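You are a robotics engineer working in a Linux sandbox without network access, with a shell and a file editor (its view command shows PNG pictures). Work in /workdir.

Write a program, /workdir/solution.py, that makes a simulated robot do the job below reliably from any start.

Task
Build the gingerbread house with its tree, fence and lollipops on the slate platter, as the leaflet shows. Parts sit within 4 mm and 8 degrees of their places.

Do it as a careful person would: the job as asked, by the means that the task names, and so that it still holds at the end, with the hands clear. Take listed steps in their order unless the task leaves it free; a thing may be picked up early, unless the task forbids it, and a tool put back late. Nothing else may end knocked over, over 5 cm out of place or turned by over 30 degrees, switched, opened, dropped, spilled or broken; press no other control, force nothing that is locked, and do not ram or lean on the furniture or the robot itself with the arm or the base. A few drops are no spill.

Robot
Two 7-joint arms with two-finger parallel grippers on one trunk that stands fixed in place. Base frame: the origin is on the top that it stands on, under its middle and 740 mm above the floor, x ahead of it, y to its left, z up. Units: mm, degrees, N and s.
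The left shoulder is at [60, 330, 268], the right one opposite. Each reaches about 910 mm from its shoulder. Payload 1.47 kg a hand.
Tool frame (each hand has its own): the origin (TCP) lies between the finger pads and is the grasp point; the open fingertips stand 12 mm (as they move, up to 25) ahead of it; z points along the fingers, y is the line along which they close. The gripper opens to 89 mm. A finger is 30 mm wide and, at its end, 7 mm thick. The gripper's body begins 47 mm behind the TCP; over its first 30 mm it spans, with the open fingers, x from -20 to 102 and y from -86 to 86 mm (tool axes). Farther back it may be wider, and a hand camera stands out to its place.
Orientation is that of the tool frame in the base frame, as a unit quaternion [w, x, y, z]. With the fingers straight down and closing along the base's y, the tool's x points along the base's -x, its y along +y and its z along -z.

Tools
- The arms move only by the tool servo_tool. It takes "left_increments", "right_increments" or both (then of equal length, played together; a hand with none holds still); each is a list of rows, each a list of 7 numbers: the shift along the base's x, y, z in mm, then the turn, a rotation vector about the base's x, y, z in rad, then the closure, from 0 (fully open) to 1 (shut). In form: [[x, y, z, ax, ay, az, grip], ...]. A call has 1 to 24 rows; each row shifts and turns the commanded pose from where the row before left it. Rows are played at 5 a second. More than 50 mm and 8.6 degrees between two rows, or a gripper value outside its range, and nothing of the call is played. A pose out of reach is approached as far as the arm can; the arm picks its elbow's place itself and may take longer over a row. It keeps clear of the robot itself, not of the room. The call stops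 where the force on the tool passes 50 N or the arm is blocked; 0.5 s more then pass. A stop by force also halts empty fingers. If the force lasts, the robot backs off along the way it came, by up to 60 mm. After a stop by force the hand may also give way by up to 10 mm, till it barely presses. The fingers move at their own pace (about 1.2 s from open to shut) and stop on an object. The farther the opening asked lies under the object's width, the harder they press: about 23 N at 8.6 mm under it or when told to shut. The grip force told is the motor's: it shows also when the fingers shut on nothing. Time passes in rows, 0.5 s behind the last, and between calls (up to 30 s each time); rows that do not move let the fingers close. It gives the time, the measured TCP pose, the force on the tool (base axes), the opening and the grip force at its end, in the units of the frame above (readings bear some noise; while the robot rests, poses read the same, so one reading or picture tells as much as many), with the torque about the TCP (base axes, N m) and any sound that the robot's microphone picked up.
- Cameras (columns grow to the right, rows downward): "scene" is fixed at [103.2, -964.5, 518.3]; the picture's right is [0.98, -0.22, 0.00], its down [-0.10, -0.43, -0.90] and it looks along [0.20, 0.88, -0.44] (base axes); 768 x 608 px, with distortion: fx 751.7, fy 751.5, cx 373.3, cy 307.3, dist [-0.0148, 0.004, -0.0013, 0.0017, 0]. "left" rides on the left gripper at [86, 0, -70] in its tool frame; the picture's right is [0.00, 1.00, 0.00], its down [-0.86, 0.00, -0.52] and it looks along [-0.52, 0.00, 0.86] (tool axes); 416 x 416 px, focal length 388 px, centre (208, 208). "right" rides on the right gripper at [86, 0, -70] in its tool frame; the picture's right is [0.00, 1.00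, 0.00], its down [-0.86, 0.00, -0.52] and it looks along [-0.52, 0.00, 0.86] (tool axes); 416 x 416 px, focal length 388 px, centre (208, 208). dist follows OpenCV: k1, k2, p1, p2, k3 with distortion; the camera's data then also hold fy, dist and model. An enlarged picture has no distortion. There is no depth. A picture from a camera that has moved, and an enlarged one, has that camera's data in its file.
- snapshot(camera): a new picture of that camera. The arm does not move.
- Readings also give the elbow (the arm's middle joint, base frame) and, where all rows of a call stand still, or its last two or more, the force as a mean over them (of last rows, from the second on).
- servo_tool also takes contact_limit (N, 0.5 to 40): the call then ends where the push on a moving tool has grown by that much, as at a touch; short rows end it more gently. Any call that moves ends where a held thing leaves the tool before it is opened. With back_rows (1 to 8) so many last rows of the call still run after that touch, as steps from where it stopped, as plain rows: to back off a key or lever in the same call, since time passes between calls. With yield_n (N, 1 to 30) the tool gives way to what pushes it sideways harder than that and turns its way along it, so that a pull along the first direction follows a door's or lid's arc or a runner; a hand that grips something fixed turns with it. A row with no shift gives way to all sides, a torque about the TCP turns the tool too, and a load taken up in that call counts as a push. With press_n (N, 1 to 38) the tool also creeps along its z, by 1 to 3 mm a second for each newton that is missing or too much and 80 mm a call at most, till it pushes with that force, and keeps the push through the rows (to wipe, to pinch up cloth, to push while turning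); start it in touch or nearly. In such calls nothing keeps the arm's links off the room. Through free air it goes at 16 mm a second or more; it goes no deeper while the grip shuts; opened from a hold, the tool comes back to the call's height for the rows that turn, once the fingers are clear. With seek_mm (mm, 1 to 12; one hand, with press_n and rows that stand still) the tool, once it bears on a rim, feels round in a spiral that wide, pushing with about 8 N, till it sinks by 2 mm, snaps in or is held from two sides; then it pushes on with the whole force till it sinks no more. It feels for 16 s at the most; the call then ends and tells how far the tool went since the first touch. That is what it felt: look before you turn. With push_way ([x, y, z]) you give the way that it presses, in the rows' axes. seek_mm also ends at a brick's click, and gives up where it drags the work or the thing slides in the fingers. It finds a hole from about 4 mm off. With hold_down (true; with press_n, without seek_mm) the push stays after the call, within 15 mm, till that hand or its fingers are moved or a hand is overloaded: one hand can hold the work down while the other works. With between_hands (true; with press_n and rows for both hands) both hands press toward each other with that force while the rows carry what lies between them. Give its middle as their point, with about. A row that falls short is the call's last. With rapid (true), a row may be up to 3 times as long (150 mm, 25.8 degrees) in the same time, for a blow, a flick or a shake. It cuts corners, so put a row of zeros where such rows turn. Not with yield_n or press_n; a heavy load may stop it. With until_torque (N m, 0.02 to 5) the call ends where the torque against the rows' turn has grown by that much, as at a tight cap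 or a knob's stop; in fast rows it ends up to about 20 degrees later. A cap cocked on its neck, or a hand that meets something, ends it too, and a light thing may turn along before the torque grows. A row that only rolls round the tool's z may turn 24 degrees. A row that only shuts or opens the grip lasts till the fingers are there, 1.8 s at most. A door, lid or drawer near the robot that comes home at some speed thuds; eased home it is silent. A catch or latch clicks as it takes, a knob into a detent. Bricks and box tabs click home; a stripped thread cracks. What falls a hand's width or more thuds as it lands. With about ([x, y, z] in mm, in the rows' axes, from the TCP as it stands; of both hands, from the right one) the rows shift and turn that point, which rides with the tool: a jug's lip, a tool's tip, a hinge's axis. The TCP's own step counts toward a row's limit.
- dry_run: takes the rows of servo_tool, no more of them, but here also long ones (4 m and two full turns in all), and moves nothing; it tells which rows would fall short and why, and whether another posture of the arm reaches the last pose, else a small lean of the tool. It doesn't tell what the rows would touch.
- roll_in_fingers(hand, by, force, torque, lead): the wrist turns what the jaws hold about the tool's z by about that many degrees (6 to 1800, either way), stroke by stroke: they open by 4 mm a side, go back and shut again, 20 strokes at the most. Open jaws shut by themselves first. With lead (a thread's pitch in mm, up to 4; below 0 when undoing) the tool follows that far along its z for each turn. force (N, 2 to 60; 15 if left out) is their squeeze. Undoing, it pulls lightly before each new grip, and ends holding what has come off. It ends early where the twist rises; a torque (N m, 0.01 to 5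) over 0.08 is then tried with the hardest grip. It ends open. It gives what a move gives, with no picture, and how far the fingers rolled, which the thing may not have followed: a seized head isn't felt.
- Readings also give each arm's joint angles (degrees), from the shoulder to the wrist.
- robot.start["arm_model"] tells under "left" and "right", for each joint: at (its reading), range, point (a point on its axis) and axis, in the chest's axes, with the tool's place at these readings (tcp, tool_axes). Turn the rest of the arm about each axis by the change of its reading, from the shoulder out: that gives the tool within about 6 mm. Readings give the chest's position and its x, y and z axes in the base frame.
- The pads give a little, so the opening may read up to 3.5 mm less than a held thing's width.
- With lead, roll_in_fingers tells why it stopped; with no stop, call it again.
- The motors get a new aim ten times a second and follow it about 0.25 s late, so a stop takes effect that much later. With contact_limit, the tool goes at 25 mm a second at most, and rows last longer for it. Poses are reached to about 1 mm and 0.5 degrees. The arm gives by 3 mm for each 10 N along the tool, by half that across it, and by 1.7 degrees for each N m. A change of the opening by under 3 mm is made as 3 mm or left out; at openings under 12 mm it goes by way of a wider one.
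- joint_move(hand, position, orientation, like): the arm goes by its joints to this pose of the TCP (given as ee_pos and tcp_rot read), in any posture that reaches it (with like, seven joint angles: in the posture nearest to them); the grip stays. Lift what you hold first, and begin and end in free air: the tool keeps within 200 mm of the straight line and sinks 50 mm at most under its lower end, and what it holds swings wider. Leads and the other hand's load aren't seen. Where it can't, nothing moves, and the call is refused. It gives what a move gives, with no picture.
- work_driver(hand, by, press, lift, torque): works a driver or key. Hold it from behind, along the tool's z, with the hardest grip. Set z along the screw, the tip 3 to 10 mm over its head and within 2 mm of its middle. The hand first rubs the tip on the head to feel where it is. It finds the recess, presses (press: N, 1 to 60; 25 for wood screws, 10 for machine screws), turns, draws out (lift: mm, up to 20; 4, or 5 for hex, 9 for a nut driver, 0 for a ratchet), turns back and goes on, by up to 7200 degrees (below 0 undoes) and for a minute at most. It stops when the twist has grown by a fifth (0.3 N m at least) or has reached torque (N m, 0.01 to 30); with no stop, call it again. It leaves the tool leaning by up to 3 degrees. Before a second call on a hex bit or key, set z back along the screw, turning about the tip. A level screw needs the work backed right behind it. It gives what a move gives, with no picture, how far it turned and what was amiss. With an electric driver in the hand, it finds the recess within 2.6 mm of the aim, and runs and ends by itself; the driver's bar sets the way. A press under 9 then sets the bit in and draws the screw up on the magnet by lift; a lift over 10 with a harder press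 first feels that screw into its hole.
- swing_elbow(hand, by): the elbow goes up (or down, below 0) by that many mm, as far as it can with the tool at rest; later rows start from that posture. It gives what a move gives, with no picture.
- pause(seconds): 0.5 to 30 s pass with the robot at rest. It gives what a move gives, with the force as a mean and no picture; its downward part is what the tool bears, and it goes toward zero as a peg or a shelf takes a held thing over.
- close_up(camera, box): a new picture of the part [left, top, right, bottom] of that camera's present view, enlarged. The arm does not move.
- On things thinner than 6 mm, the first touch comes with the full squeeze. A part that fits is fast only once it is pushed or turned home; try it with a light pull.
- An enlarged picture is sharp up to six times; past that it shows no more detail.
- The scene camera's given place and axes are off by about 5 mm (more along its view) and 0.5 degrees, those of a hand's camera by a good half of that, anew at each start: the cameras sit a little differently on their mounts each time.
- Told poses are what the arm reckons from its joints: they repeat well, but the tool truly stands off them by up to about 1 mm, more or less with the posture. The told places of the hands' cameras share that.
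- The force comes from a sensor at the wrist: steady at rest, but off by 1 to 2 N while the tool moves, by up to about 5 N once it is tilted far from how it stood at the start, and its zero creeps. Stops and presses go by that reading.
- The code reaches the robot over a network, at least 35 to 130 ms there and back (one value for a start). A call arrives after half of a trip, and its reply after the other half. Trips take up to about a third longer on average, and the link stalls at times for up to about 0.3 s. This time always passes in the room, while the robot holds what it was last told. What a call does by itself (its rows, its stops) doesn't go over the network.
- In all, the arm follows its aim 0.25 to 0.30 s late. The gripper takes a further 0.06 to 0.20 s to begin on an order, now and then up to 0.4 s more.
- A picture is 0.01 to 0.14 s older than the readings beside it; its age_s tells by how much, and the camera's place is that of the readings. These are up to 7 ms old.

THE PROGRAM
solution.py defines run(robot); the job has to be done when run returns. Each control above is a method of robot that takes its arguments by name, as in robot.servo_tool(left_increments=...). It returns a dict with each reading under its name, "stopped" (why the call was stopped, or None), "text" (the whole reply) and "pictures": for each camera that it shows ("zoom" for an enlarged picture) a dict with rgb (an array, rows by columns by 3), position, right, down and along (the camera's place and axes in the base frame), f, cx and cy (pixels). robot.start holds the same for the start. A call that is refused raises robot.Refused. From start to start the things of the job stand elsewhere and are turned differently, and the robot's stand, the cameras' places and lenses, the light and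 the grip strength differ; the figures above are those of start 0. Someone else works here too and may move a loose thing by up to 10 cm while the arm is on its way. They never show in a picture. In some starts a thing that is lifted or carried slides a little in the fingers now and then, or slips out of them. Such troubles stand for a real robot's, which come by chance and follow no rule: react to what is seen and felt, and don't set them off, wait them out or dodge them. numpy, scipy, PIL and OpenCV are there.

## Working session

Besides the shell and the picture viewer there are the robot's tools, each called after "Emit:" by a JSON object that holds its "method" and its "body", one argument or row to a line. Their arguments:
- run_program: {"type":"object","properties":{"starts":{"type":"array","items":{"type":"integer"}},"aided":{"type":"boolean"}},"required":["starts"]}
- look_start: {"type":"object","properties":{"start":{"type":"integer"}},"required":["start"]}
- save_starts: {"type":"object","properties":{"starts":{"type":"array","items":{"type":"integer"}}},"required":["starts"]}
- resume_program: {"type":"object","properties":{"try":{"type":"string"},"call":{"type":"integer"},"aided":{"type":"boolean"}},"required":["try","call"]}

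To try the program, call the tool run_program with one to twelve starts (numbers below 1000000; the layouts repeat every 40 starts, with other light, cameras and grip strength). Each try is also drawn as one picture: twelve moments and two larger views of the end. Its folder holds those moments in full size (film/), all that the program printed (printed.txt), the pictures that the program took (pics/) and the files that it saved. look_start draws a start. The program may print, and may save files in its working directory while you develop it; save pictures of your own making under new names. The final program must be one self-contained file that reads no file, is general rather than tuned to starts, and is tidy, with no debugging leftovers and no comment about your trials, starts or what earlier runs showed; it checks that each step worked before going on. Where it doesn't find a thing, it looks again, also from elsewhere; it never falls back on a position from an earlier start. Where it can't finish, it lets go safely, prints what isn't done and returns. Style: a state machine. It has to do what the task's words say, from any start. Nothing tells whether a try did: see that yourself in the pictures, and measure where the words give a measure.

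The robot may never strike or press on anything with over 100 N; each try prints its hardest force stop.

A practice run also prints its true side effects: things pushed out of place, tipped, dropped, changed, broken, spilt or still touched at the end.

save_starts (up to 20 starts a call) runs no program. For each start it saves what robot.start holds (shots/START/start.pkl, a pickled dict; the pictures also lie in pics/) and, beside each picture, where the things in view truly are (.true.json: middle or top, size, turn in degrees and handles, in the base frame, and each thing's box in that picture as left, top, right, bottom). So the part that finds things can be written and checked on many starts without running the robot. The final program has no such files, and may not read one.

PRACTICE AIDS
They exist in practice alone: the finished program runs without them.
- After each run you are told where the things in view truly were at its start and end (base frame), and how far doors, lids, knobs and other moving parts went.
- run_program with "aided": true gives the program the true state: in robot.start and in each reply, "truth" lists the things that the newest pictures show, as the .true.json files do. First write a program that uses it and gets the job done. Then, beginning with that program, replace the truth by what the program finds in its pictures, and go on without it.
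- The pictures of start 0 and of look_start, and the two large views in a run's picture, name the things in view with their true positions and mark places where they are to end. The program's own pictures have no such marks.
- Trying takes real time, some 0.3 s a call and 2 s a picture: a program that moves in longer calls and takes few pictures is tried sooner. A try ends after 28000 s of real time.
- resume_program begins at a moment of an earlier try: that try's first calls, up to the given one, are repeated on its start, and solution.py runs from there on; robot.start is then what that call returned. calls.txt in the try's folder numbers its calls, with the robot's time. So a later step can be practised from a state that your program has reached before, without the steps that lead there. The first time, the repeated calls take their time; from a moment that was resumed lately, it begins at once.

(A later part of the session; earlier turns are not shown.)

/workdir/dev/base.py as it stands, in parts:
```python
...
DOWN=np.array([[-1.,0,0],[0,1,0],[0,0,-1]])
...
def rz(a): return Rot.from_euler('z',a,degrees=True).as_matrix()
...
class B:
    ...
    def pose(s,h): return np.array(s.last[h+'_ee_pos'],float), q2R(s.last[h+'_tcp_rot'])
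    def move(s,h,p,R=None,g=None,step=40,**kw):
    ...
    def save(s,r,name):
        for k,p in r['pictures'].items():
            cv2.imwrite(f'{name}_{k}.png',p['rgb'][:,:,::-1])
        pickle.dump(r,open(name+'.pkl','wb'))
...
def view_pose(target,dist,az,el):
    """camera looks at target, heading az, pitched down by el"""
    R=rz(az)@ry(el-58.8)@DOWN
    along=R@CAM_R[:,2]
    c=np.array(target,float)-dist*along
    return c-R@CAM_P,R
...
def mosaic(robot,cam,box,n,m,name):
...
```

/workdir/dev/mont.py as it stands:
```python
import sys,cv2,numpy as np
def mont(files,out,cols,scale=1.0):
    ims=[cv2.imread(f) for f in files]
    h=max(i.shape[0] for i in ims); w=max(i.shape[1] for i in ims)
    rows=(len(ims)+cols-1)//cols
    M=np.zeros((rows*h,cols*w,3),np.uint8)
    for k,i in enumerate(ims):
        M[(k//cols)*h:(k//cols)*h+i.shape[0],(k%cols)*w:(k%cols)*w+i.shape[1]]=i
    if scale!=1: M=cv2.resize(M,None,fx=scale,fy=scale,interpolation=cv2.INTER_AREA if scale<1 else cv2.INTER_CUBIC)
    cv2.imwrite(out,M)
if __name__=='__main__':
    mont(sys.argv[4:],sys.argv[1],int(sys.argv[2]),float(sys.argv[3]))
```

View /workdir/dev/m1.png

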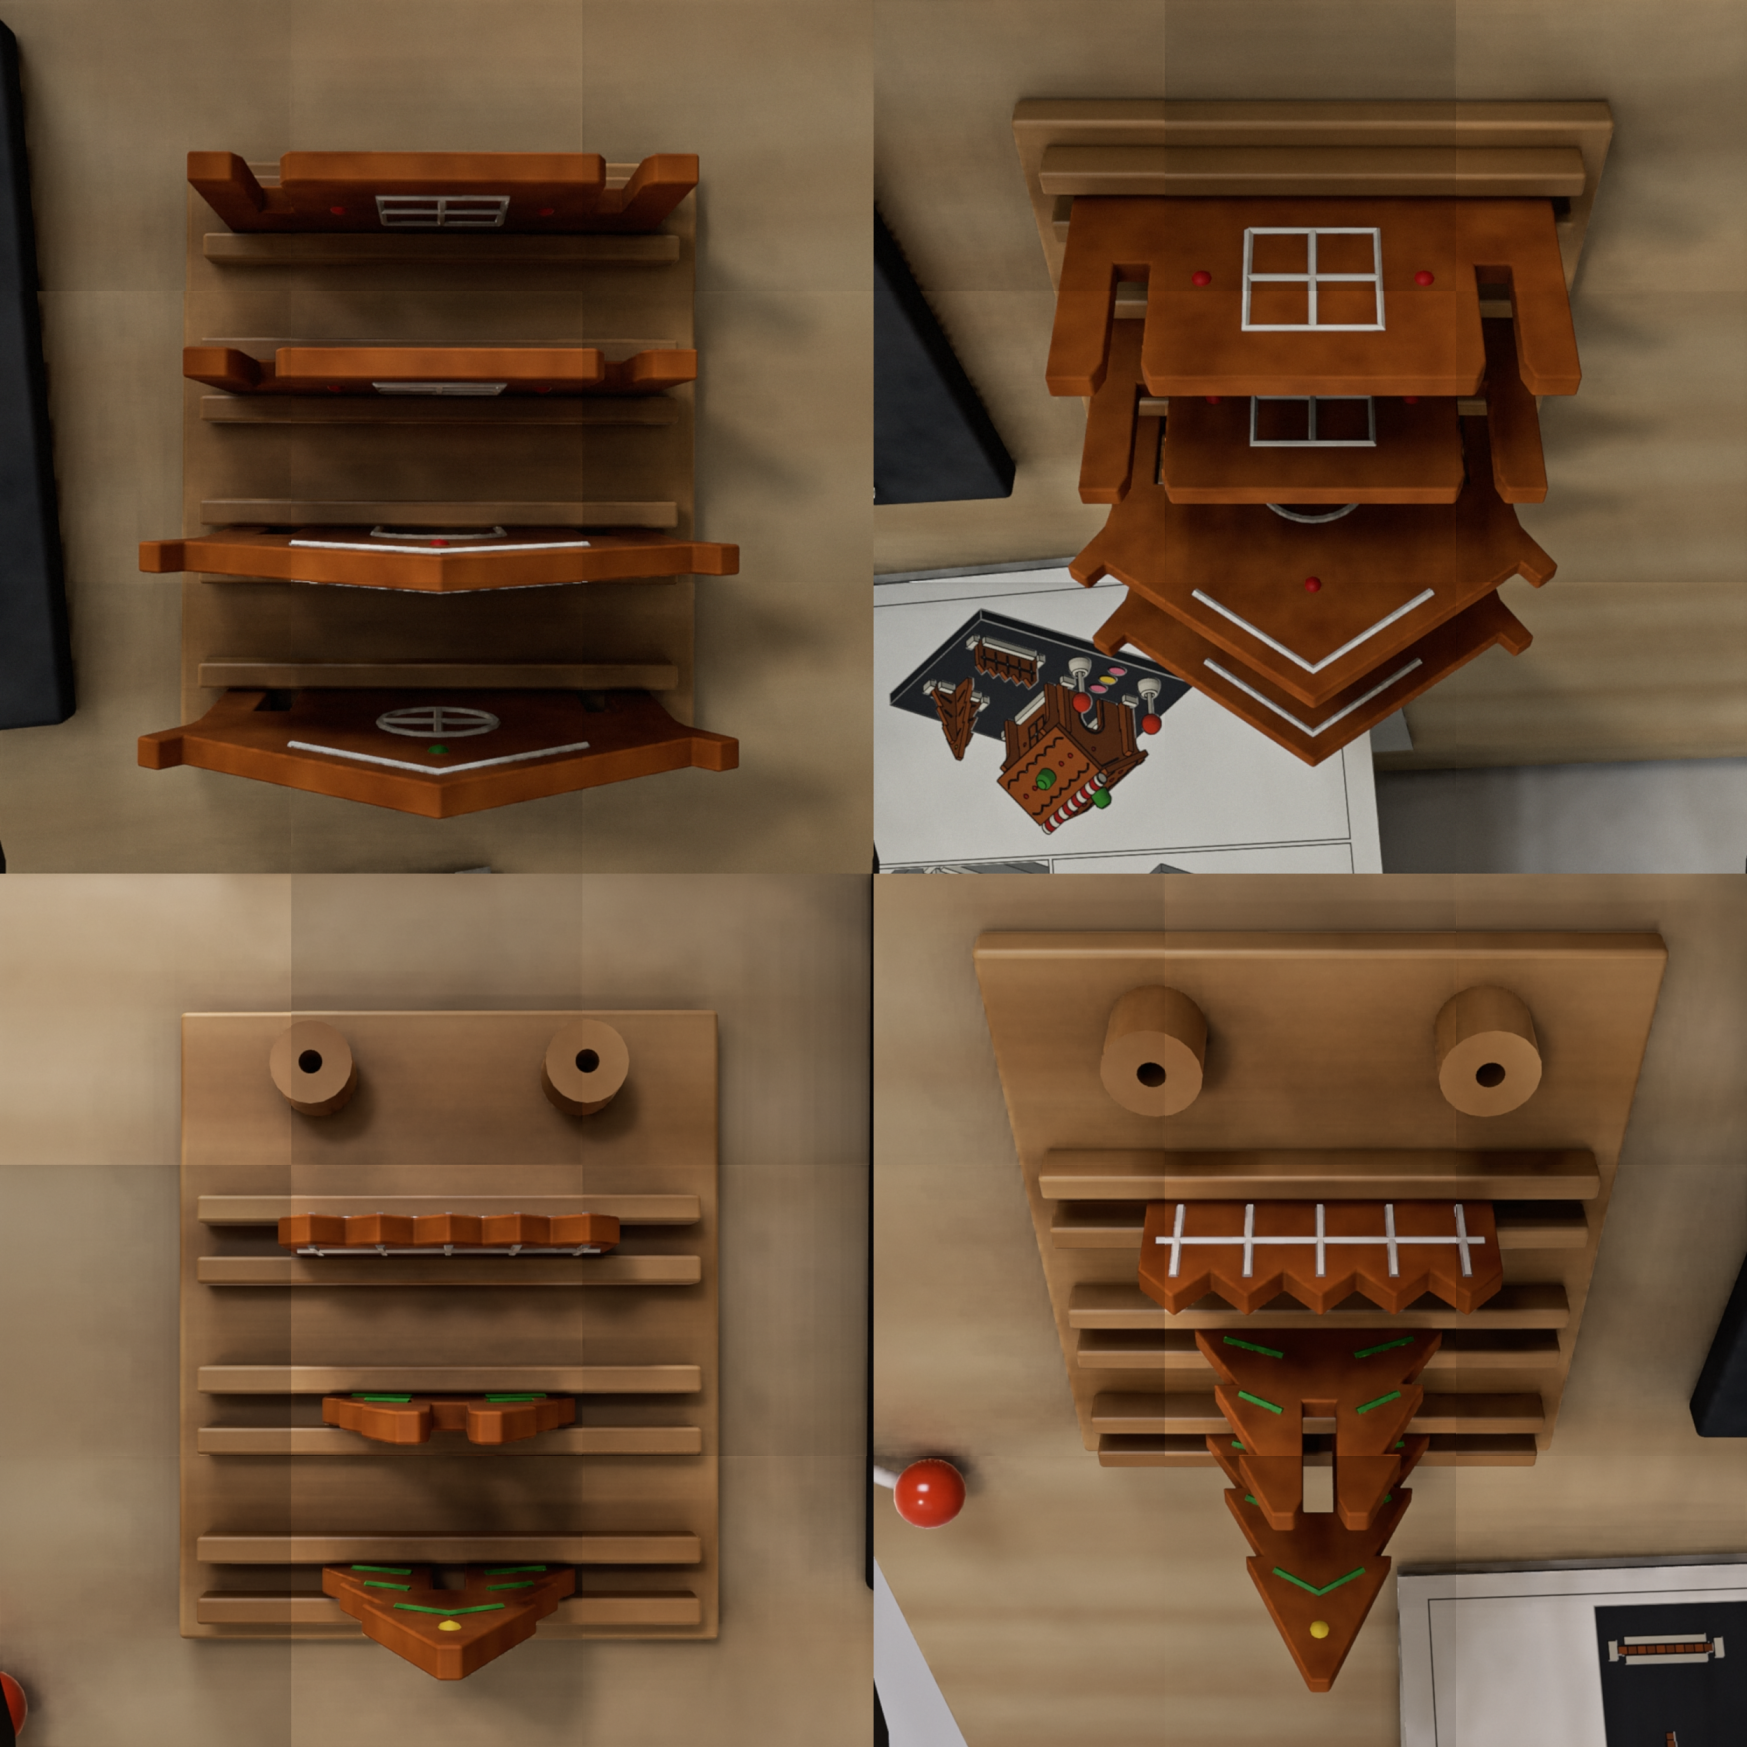

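View /workdir/dev/m2.png

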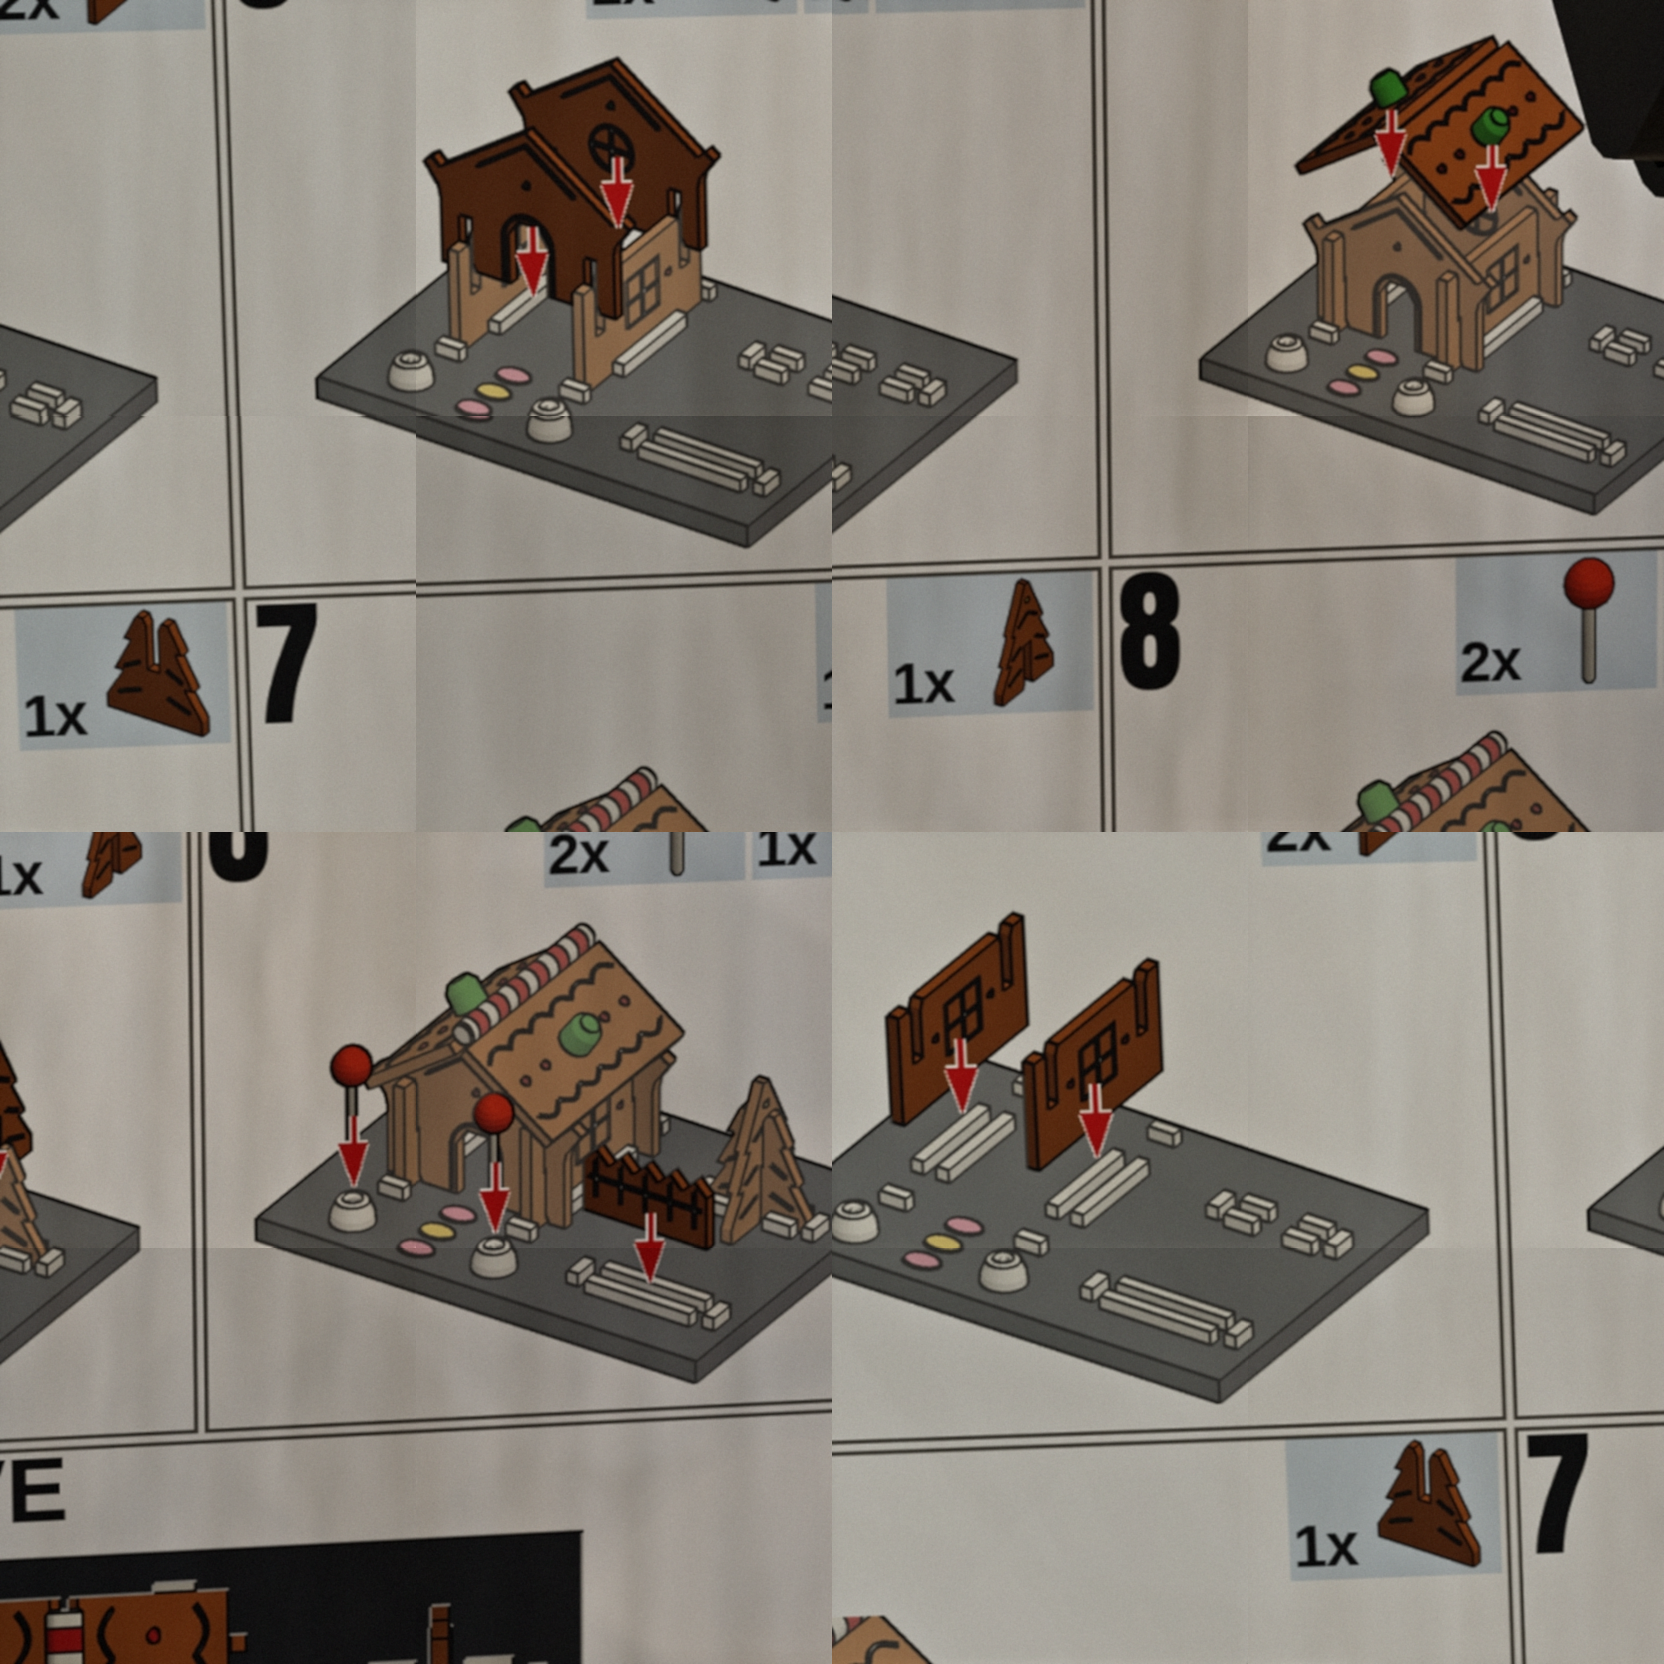

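View /workdir/runs/005_start0/plat_x.png

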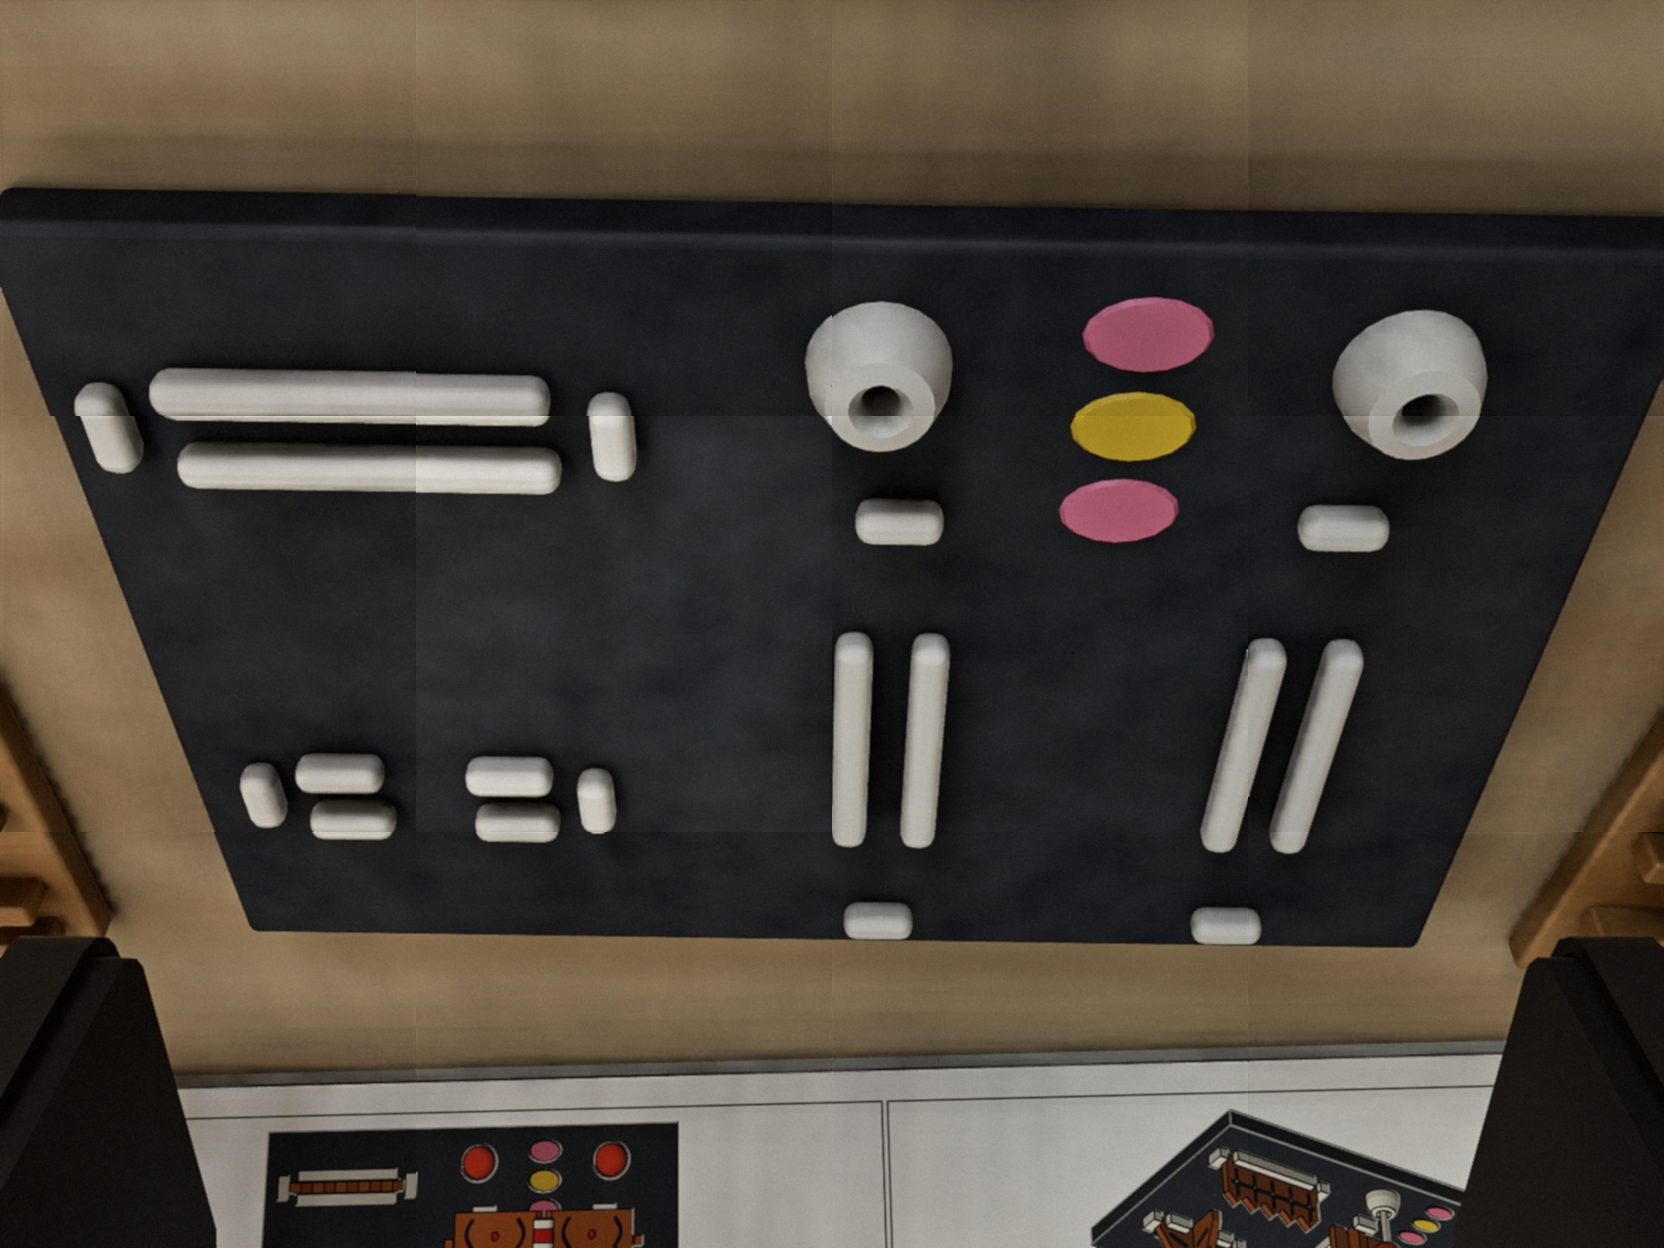

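```bash
cd /workdir; cat >> dev/base.py <<'E'
def R2q(R):
    x,y,z,w=Rot.from_matrix(R).as_quat(); return [float(w),float(x),float(y),float(z)]
def axrot(a,t):
    K=np.array([[0,-a[2],a[1]],[a[2],0,-a[0]],[-a[1],a[0],0]])
    return np.eye(3)+np.sin(t)*K+(1-np.cos(t))*K@K
class Kin:
    def __init__(s,start,h):
        m=start['arm_model'][h]; c=np.array(start['chest position'])
        s.q0=np.array(m['at']); s.lim=np.array(m['range']); s.pt=np.array(m['point'])+c
        s.ax=np.array(m['axis']); s.ax/=np.linalg.norm(s.ax,axis=1)[:,None]
        s.tcp=np.array(m['tcp'])+c; s.R=np.array(m['tool_axes']).T
    def fk(s,q):
        R=np.eye(3); t=np.zeros(3); P=[];A=[]
        for i in range(7):
            P.append(R@s.pt[i]+t); A.append(R@s.ax[i])
            Ri=axrot(s.ax[i],np.radians(q[i]-s.q0[i]))
            t=t+R@(s.pt[i]-Ri@s.pt[i]); R=R@Ri
        return R@s.tcp+t,R@s.R,np.array(P),np.array(A)
    def ik(s,p,R,seed,j3=0):
        q=np.array(seed,float)
        for it in range(80):
            p1,R1,P,A=s.fk(q)
            e=np.r_[(p-p1)/200,Rot.from_matrix(R@R1.T).as_rotvec(),np.radians(j3-q[2])]
            if np.abs(e).max()<1e-4: return q
            J=np.vstack([np.cross(A,p1-P).T/200,A.T,np.eye(7)[2]])
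            dq=np.linalg.solve(J.T@J+1e-4*np.eye(7),J.T@e)
            dq*=min(1,0.4/np.abs(dq).max())
            q=np.clip(q+np.degrees(dq),s.lim[:,0],s.lim[:,1])
        return None
def jmove(b,K,h,p,R,seeds=None):
    p=np.array(p,float)
    sg=1 if h=='left' else -1
    best=None
    for j7 in (-120,0,120):
        az=np.degrees(np.arctan2(p[1]-330*sg,p[0]-60))
        q=K[h].ik(p,R,[-sg*az,0,0,100,0,80,j7])
        if q is not None and (best is None or abs(q[6])<abs(best[6])): best=q
    t0=b.last['time']
    try:
        b.last=b.r.joint_move(hand=h,position=[float(x) for x in p],orientation=R2q(R),**({} if best is None else dict(like=[float(x) for x in best])))
    except b.r.Refused as e:
        print('refused',h,p,e,best); return
    p1,R1=b.pose(h)
    print('jmove',h,np.round(p,1),'->',p1,'ang %.2f'%np.degrees(Rot.from_matrix(R@R1.T).magnitude()),None if best is None else best.round(1),b.last[h+'_joint angles'],'dt %.1f'%(b.last['time']-t0),b.last['stopped'],'fkerr',(K[h].fk(b.last[h+'_joint angles'])[0]-p1).round(1))
def settle(b,t=1.0):
    b.last=b.r.pause(seconds=t)
def grip(b,h,w):
    b.g[h]=float(np.clip(1-w/89,0,1))
    b.last=b.r.servo_tool(**{h+'_increments':[[0,0,0,0,0,0,b.g[h]]]})
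    print('grip',h,w,b.last[h+'_width'],b.last[h+'_finger_force'],b.last[h+'_ee_pos'],b.last[h+'_contact_force'],b.last['time'])
E
cat dev/base.py > solution.py; cat >> solution.py <<'E'
def run(robot):
    b=B(robot); K={h:Kin(robot.start,h) for h in('left','right')}
    jmove(b,K,'left',[380,60,200],rz(90)@DOWN)
    for i in range(4):
        settle(b,0.5); print(b.last['time'],b.last['left_ee_pos'],b.last['left_tcp_rot'])
    jmove(b,K,'right',*view_pose([380,60,250],330,90,10))
    settle(b)
    for w in (89,40,20,0):
        grip(b,'left',w)
        mosaic(robot,'right',[88,88,328,328],2,2,f'grip_y{w}')
        robot.snapshot(camera='left')
    jmove(b,K,'left',[380,60,200],rz(0)@DOWN)
    settle(b)
    for w in (0,20,40,89):
        grip(b,'left',w)
        mosaic(robot,'right',[88,88,328,328],2,2,f'grip_x{w}')
    # increments semantics
    for i in range(4):
        b.last=robot.servo_tool(left_increments=[[0,0,-20,0,0,0,0]]); print(b.last['time'],b.last['left_ee_pos'],b.last['left_tcp_rot'])
    for i in range(3):
        settle(b,0.5); print(b.last['time'],b.last['left_ee_pos'],b.last['left_tcp_rot'])
    for i in range(6):
        b.last=robot.servo_tool(left_increments=[[0.3,0,0,0,0,0,0]]); print(b.last['time'],b.last['left_ee_pos'],b.last['left_tcp_rot'])
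    for i in range(3):
        b.last=robot.servo_tool(left_increments=[[0.,0,0,0,0,0,0]]); print(b.last['time'],b.last['left_ee_pos'],b.last['left_tcp_rot'])
    r=robot.dry_run(left_increments=[[500,0,0,0,0,0,0]]); print(r)
    r=robot.dry_run(left_increments=[[50,0,0,0,0,0,0]]); print(r)
    r=robot.dry_run(left_increments=[[-300,200,0,0,0,0,0]]); print(r)
E
```

```text
(no output)
```

Emit:
{"method": "run_program", "body": {
  "starts": [0]
}}

```text
start 0: the program ran to its end; ended at 39 s after 72 calls; force stops 0; side effects: none; picture: runs/006_start0/film.png
truly, at the start (base frame, mm): slate platter middle [383.0, -109.0, 12.0], turned -90.0 degrees; gingerbread side wall middle [360.0, 117.0, 36.0], turned -96.0 degrees; gingerbread side wall middle [398.0, 113.0, 36.0], turned -96.0 degrees; gingerbread door gable middle [435.0, 108.0, 52.0], turned -96.0 degrees; gingerbread back gable middle [473.0, 104.0, 52.0], turned -96.0 degrees; gingerbread roof panel middle [109.0, 56.0, 11.0], turned -175.0 degrees; gingerbread roof panel middle [233.0, -358.0, 11.0], turned 91.0 degrees; striped candy stick middle [215.0, -131.0, 12.0], turned -21.0 degrees; forked tree biscuit middle [424.0, -332.0, 37.0], turned -90.0 degrees; pointed tree biscuit middle [462.0, -332.0, 45.0], turned -90.0 degrees; fence biscuit middle [386.0, -332.0, 26.0], turned -90.0 degrees; orange lollipop middle [489.0, -454.0, 6.0], turned 160.0 degrees; orange lollipop middle [217.0, -240.0, 6.0], turned 144.0 degrees; gingerbread leaflet middle [626.0, -91.0, 133.0], turned -86.0 degrees; wall biscuit holder middle [416.0, 110.0, 9.0], turned -96.0 degrees; stick rest middle [215.0, -131.0, 6.0], turned -111.0 degrees
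truly, at the end (base frame, mm): slate platter middle [383.0, -109.0, 12.0], turned -90.0 degrees; gingerbread side wall middle [360.0, 117.0, 36.0], turned -96.0 degrees; gingerbread side wall middle [398.0, 113.0, 36.0], turned -96.0 degrees; gingerbread door gable middle [435.0, 108.0, 52.0], turned -96.0 degrees; gingerbread back gable middle [473.0, 104.0, 52.0], turned -96.0 degrees; gingerbread roof panel middle [109.0, 56.0, 11.0], turned -175.0 degrees; gingerbread roof panel middle [233.0, -358.0, 11.0], turned 91.0 degrees; striped candy stick middle [215.0, -131.0, 12.0], turned -21.0 degrees; forked tree biscuit middle [424.0, -332.0, 37.0], turned -90.0 degrees; pointed tree biscuit middle [462.0, -332.0, 45.0], turned -90.0 degrees; fence biscuit middle [386.0, -332.0, 26.0], turned -90.0 degrees; orange lollipop middle [489.0, -454.0, 6.0], turned 160.0 degrees; orange lollipop middle [217.0, -240.0, 6.0], turned 144.0 degrees; wall biscuit holder middle [416.0, 110.0, 9.0], turned -96.0 degrees; orange biscuit cutter middle [295.0, 270.0, 16.0], turned -21.0 degrees; stick rest middle [215.0, -131.0, 6.0], turned -111.0 degrees
379.8 -155.9  326.1] ang 0.12 [  0.4 -30.1   0.  140.1  50.6  76.7  74.9] [0.3, -30.3, 0.1, 140.2, 50.6, 76.6, 74.9] dt 2.0 None fkerr [ 0.2 -0.  -0.1]
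grip left 89 88.7 0.1 [379.8, 60.2, 200.5] [0.2, -0.3, 0.8] 11.0
grip left 40 39.4 0.2 [379.8, 60.2, 200.5] [0.3, -0.2, 0.7] 12.9
grip left 20 19.7 0.0 [379.8, 60.2, 200.5] [0.5, -0.1, 0.8] 14.4
grip left 0 0.0 18.7 [379.8, 60.2, 200.5] [0.2, -0.3, 0.6] 15.8
jmove left [380.  60. 200.] -> [379.8  60.2 200.3] ang 0.20 [  40.2   -7.8   -0.   130.3    0.    57.5 -139.8] [43.4, -8.0, -3.1, 130.5, -0.5, 57.4, -139.6] dt 2.8 None fkerr [-0.5 -0.  -0.5]
grip left 0 0.0 18.4 [379.9, 60.2, 200.3] [0.3, 0.2, 0.3] 21.0
grip left 20 20.1 0.0 [379.9, 60.2, 200.3] [0.5, 0.3, 0.3] 22.4
grip left 40 40.1 0.0 [379.9, 60.2, 200.3] [0.4, 0.3, 0.1] 23.8
grip left 89 88.7 0.0 [379.9, 60.2, 200.3] [0.4, 0.3, 0.2] 25.6
26.6 [380.4, 60.4, 179.9] [0.0, 0.0, 1.0, -0.001]
27.4 [379.8, 60.3, 160.1] [0.0, 0.0, 1.0, -0.001]
28.2 [380.3, 60.1, 140.6] [0.001, 0.0, 1.0, -0.001]
28.9 [379.7, 60.5, 119.8] [0.0, 0.0, 1.0, -0.001]
30.0 [379.9, 60.5, 120.2] [0.001, 0.0, 1.0, -0.001]
31.0 [379.9, 60.5, 120.2] [0.001, 0.0, 1.0, -0.001]
32.1 [379.9, 60.5, 120.2] [0.001, 0.0, 1.0, -0.001]
32.8 [379.9, 60.5, 120.2] [0.001, 0.0, 1.0, -0.001]
33.6 [380.8, 60.4, 120.0] [0.0, 0.0, 1.0, -0.001]
34.6 [380.8, 60.3, 120.0] [0.001, 0.0, 1.0, -0.001]
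35.4 [380.8, 60.3, 120.0] [0.001, 0.0, 1.0, -0.001]
36.1 [381.8, 60.0, 120.0] [0.0, 0.0, 1.0, -0.001]
36.9 [381.7, 59.9, 120.1] [0.001, 0.0, 1.0, -0.001]
37.7 [381.7, 59.9, 120.1] [0.001, 0.0, 1.0, -0.001]
38.5 [381.7, 59.9, 120.1] [0.001, 0.0, 1.0, -0.001]
39.2 [381.7, 59.9, 120.1] [0.001, 0.0, 1.0, -0.001]
{'stopped': None, 'text': 'left hand would fall short: row 1 (row 1: the arm is stretched; short by 157.0 mm and 0.0 degrees; no clear posture reaches the last pose from here)', 'left hand would fall short': 'row 1 (row 1: the arm is stretched; short by 157.0 mm and 0.0 degrees; no clear posture reaches the last pose from here)', 'pictures': {}}
{'stopped': None, 'text': 'every row is in reach', 'every row is in reach': '', 'pictures': {}}
{'stopped': None, 'text': "left hand would fall short: row 1 (row 1: the arm would meet the robot's body; short by 61.0 mm and 0.0 degrees; no clear posture reaches the last pose from here)", 'left hand would fall short': "row 1 (row 1: the arm would meet the robot's body; short by 61.0 mm and 0.0 degrees; no clear posture reaches the last pose from here)", 'pictures': {}}
```

```bash
cd /workdir; head -8 runs/006_start0/printed.txt; python3 dev/mont.py dev/m1.png 3 0.66 runs/006_start0/grip_{y89,y20,y0,x89,x20,x0}.png; ls runs/006_start0/pics/*left.png
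```

```text
jmove left [380.  60. 200.] -> [379.7  60.3 200.6] ang 0.23 [ 40.1  -7.8  -0.  130.3   0.   57.5 -49.9] [38.6, -8.0, 1.5, 130.4, 0.2, 57.6, -49.9] dt 2.5 None fkerr [-0.3  0.3 -0.3]
3.5 [379.9, 60.2, 200.5] [-0.001, 0.707, -0.707, -0.001]
4.6 [379.8, 60.2, 200.5] [-0.001, 0.707, -0.707, -0.001]
5.6 [379.8, 60.2, 200.5] [-0.001, 0.707, -0.707, -0.001]
6.7 [379.8, 60.2, 200.5] [-0.001, 0.707, -0.707, -0.001]
jmove right [ 380.  -155.7  325.9] -> [ 379.8 -155.9  326.1] ang 0.12 [  0.4 -30.1   0.  140.1  50.6  76.7  74.9] [0.3, -30.3, 0.1, 140.2, 50.6, 76.6, 74.9] dt 2.0 None fkerr [ 0.2 -0.  -0.1]
grip left 89 88.7 0.1 [379.8, 60.2, 200.5] [0.2, -0.3, 0.8] 11.0
grip left 40 39.4 0.2 [379.8, 60.2, 200.5] [0.3, -0.2, 0.7] 12.9
runs/006_start0/pics/000_left.png
runs/006_start0/pics/015_left.png
runs/006_start0/pics/021_left.png
runs/006_start0/pics/027_left.png
runs/006_start0/pics/033_left.png
```

View /workdir/dev/m1.png

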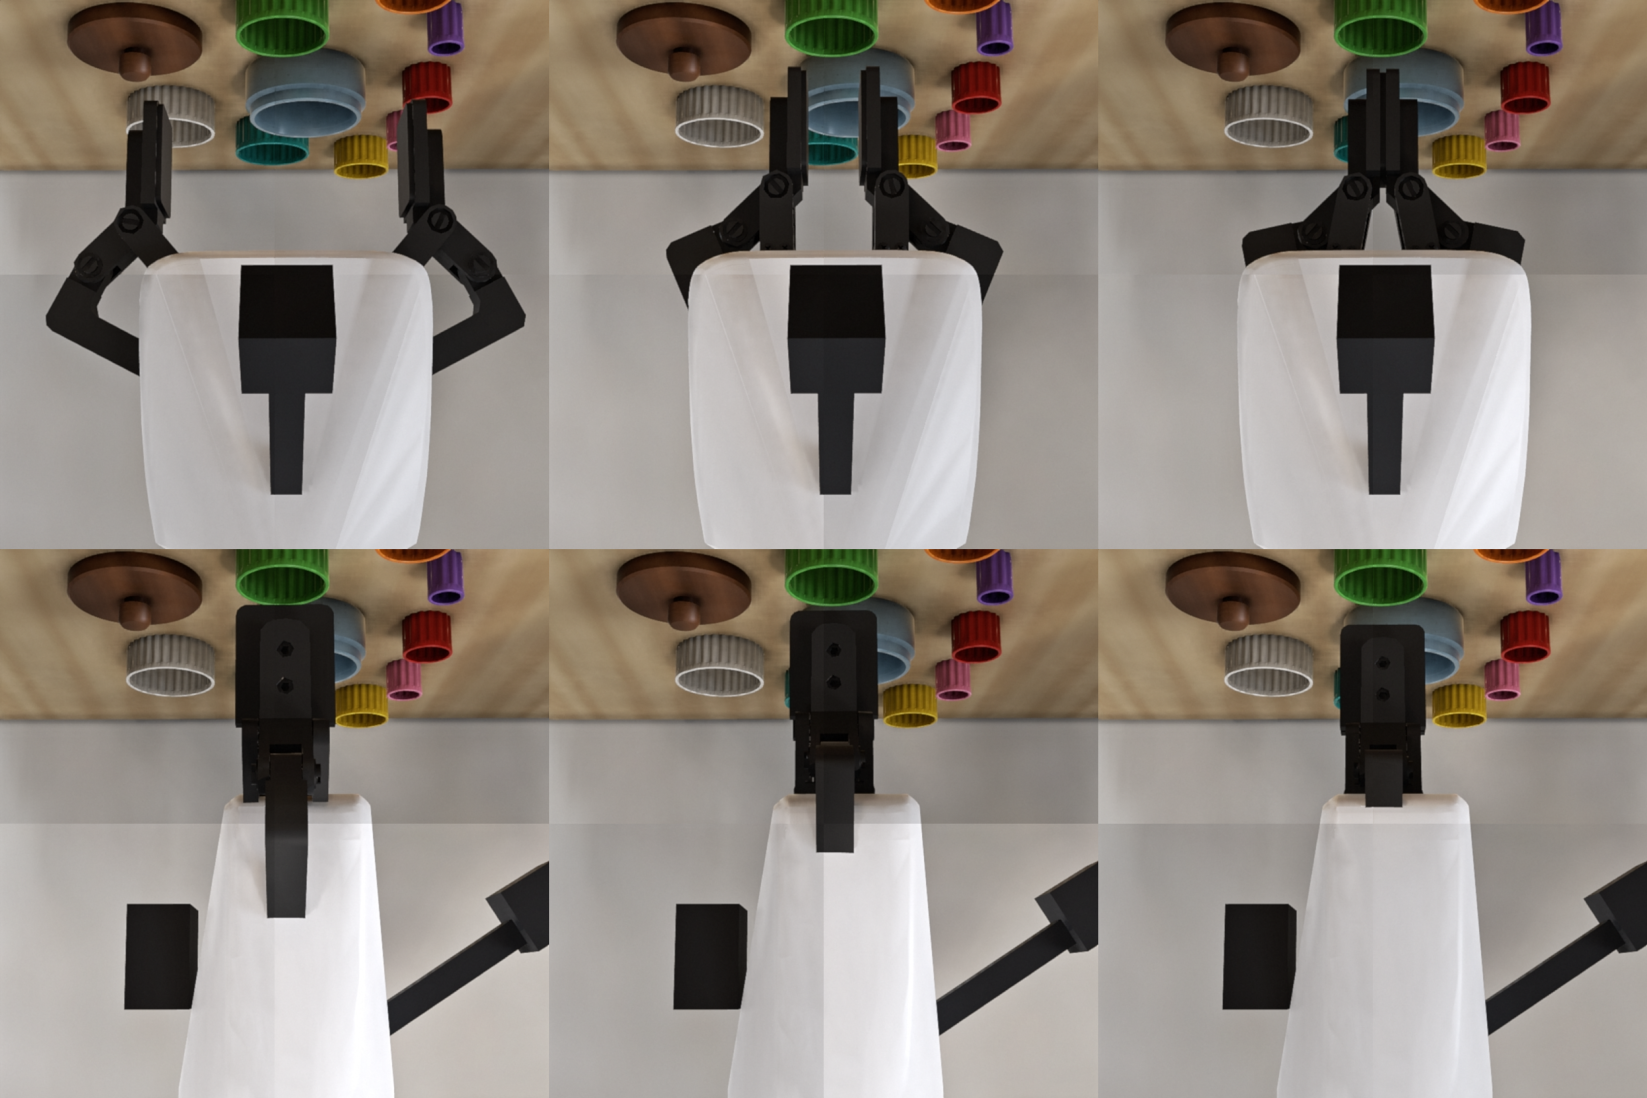

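```bash
cd /workdir; python3 - <<'E'
import pickle,json,numpy as np
for s in range(30):
    st=pickle.load(open(f'shots/{s}/start.pkl','rb'))
    o=[]
    for h in('left','right'):
        p=st['pictures'][h]; o.append((p['f'],p['cx'],p['rgb'].shape[0],'dist' in p,tuple((p['position']-st[h+'_ee_pos']).round())))
    t=json.load(open(f'shots/{s}/pics/000_scene.true.json'))['things']
    W=[x for x in t if x['name'] in('gingerbread side wall','gingerbread door gable','gingerbread back gable')]
    G=[x for x in t if x['name'] in('fence biscuit','forked tree biscuit','pointed tree biscuit')]
    def rel(L):
        a=np.radians(L[0]['yaw']+90); c0=np.array(L[0]['centre'][:2])
        return [tuple(int(v) for v in np.round(np.array([[np.cos(a),np.sin(a)],[-np.sin(a),np.cos(a)]])@(np.array(x['centre'][:2])-c0))) for x in L[1:]]
    if s<30: print(s,[x[:4] for x in o] if s<4 else set(x[:4] for x in o)=={(388.0,208.0,416,False)},rel(W),rel(G))
E
cat dev/base.py > solution.py; cat >> solution.py <<'E'
def run(robot):
    b=B(robot); K={h:Kin(robot.start,h) for h in('left','right')}
    T=robot.start['truth']
    def show(h,o,name,x,y,top,yaw,depth,Rshow,P,az,w=18):
        R=rz(yaw)@DOWN; z=top-depth+24
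        jmove(b,K,h,[x,y,z+90],R); grip(b,h,w)
        b.move(h,[x,y,z],step=15); grip(b,h,0)
        b.move(h,[x,y,z+110],step=20)
        jmove(b,K,h,P,Rshow); settle(b)
        p=mosaic(robot,o,[88,88,328,328],3,3,name)
        pickle.dump(b.pose(h),open(name+'_hand.pkl','wb'))
        r=robot.snapshot(camera=h); b.save(r,name+'_own')
        print(name,[(t['centre'],t['yaw'],t['tilt']) for t in r['truth'] if t['centre'][2]>120 and 'leaflet' not in t['name']],b.last[h+'_width'])
        jmove(b,K,h,[x,y,z+110],R)
        b.move(h,[x,y,z+20],step=20); b.move(h,[x,y,z],step=2,contact_limit=4); grip(b,h,w); b.move(h,[x,y,z+110],step=30)
    P=[330,40,260]
    jmove(b,K,'right',*view_pose([330,40,215],270,90,8))
    for name,k,top in(('wall',1,64),('door',3,95),('back',4,95)):
        t=T[k]; show('left','right',name,*t['centre'][:2],top,t['yaw']+180,18,DOWN,P,90)
    t=T[5]; show('left','right','roof',*t['centre'][:2],21,t['yaw']+270,13,rz(90)@DOWN,[330,40,225],90,w=34)
    P=[330,-240,260]
    jmove(b,K,'left',[330,150,330],DOWN)
    jmove(b,K,'right',[330,-300,300],rz(-90)@DOWN)
    jmove(b,K,'left',*view_pose([330,-240,215],250,-60,8))
    for name,k,top in(('fork',8,66),('spire',9,82),('fence',10,43)):
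        t=T[k]; show('right','left',name,*t['centre'][:2],top,t['yaw'],14,rz(-150)@DOWN,P,90)
    jmove(b,K,'right',[260,-30-200,120],DOWN)
    grip(b,'right',0)
    b.move('right',[290,-270,40]); b.move('right',[290,-270,15],step=1,contact_limit=3); settle(b); print(b.last['right_ee_pos'],b.last['right_contact_force'])
    for i in range(4):
        b.last=robot.servo_tool(right_increments=[[0,0,-1,0,0,0,1]]+[[0,0,0,0,0,0,1]]*3); print(b.last['right_ee_pos'],b.last['right_contact_force'])
    b.move('right',[290,-270,140])
E
```

```text
0 [(388.0, 208.0, 416, False), (388.0, 208.0, 416, False)] [(38, 0), (76, -1), (114, -1)] [(38, 0), (-38, 0)]
1 [(388.0, 208.0, 416, False), (388.0, 208.0, 416, False)] [(38, 0), (76, 0), (114, 1)] [(38, 0), (-38, 0)]
2 [(388.0, 208.0, 416, False), (388.0, 208.0, 416, False)] [(38, 0), (76, 0), (114, 1)] [(38, 0), (-38, 0)]
3 [(388.0, 208.0, 416, False), (388.0, 208.0, 416, False)] [(38, 0), (76, 1), (114, 0)] [(38, -1), (-38, 0)]
4 True [(38, 1), (76, 1), (114, 0)] [(38, 0), (-38, 0)]
5 True [(38, 1), (76, 1), (115, 1)] [(38, 0), (-38, 0)]
6 True [(39, 0), (76, -1), (115, -1)] [(38, 1), (-38, 1)]
7 True [(37, 0), (76, 0), (114, 0)] [(38, 0), (-38, 0)]
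8 True [(38, 0), (76, 1), (114, 0)] [(38, 0), (-38, 0)]
9 True [(38, 0), (76, 0), (114, 0)] [(38, 1), (-37, -1)]
10 True [(38, 0), (76, 0), (114, 0)] [(38, 0), (-38, 0)]
11 True [(38, 0), (76, 1), (114, 1)] [(38, 1), (-38, 0)]
12 True [(38, 0), (76, 1), (114, 1)] [(38, 0), (-38, -1)]
13 True [(38, 1), (75, 1), (113, 1)] [(38, 0), (-38, 0)]
14 True [(38, 0), (75, 0), (113, 0)] [(38, 0), (-37, -1)]
15 True [(38, 1), (76, 0), (114, 1)] [(39, 0), (-38, 0)]
16 True [(38, 0), (76, 1), (114, 1)] [(38, 0), (-38, 0)]
17 True [(38, 0), (76, 0), (114, 0)] [(38, 0), (-38, -1)]
18 True [(38, 0), (76, 0), (114, 0)] [(38, 0), (-38, 0)]
19 True [(38, 0), (76, 0), (114, 0)] [(38, 1), (-37, 0)]
20 True [(38, 0), (76, 1), (114, 0)] [(38, -1), (-38, 0)]
21 True [(38, -1), (76, -1), (114, -1)] [(38, 0), (-38, 1)]
22 True [(38, 0), (76, 0), (115, 0)] [(38, -1), (-38, 0)]
23 True [(37, 0), (75, -1), (114, -1)] [(38, 0), (-38, 0)]
24 True [(38, 0), (76, -1), (114, -1)] [(38, 0), (-38, 0)]
25 True [(38, -1), (77, 0), (114, -1)] [(38, 0), (-38, 0)]
26 True [(38, 0), (76, 0), (113, -1)] [(38, 0), (-38, -1)]
27 True [(38, 0), (76, 1), (114, 1)] [(38, 0), (-38, 0)]
28 True [(38, 0), (76, 0), (114, 1)] [(38, -1), (-38, 1)]
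29 True [(38, 1), (76, 0), (114, 1)] [(38, 0), (-38, 0)]
```

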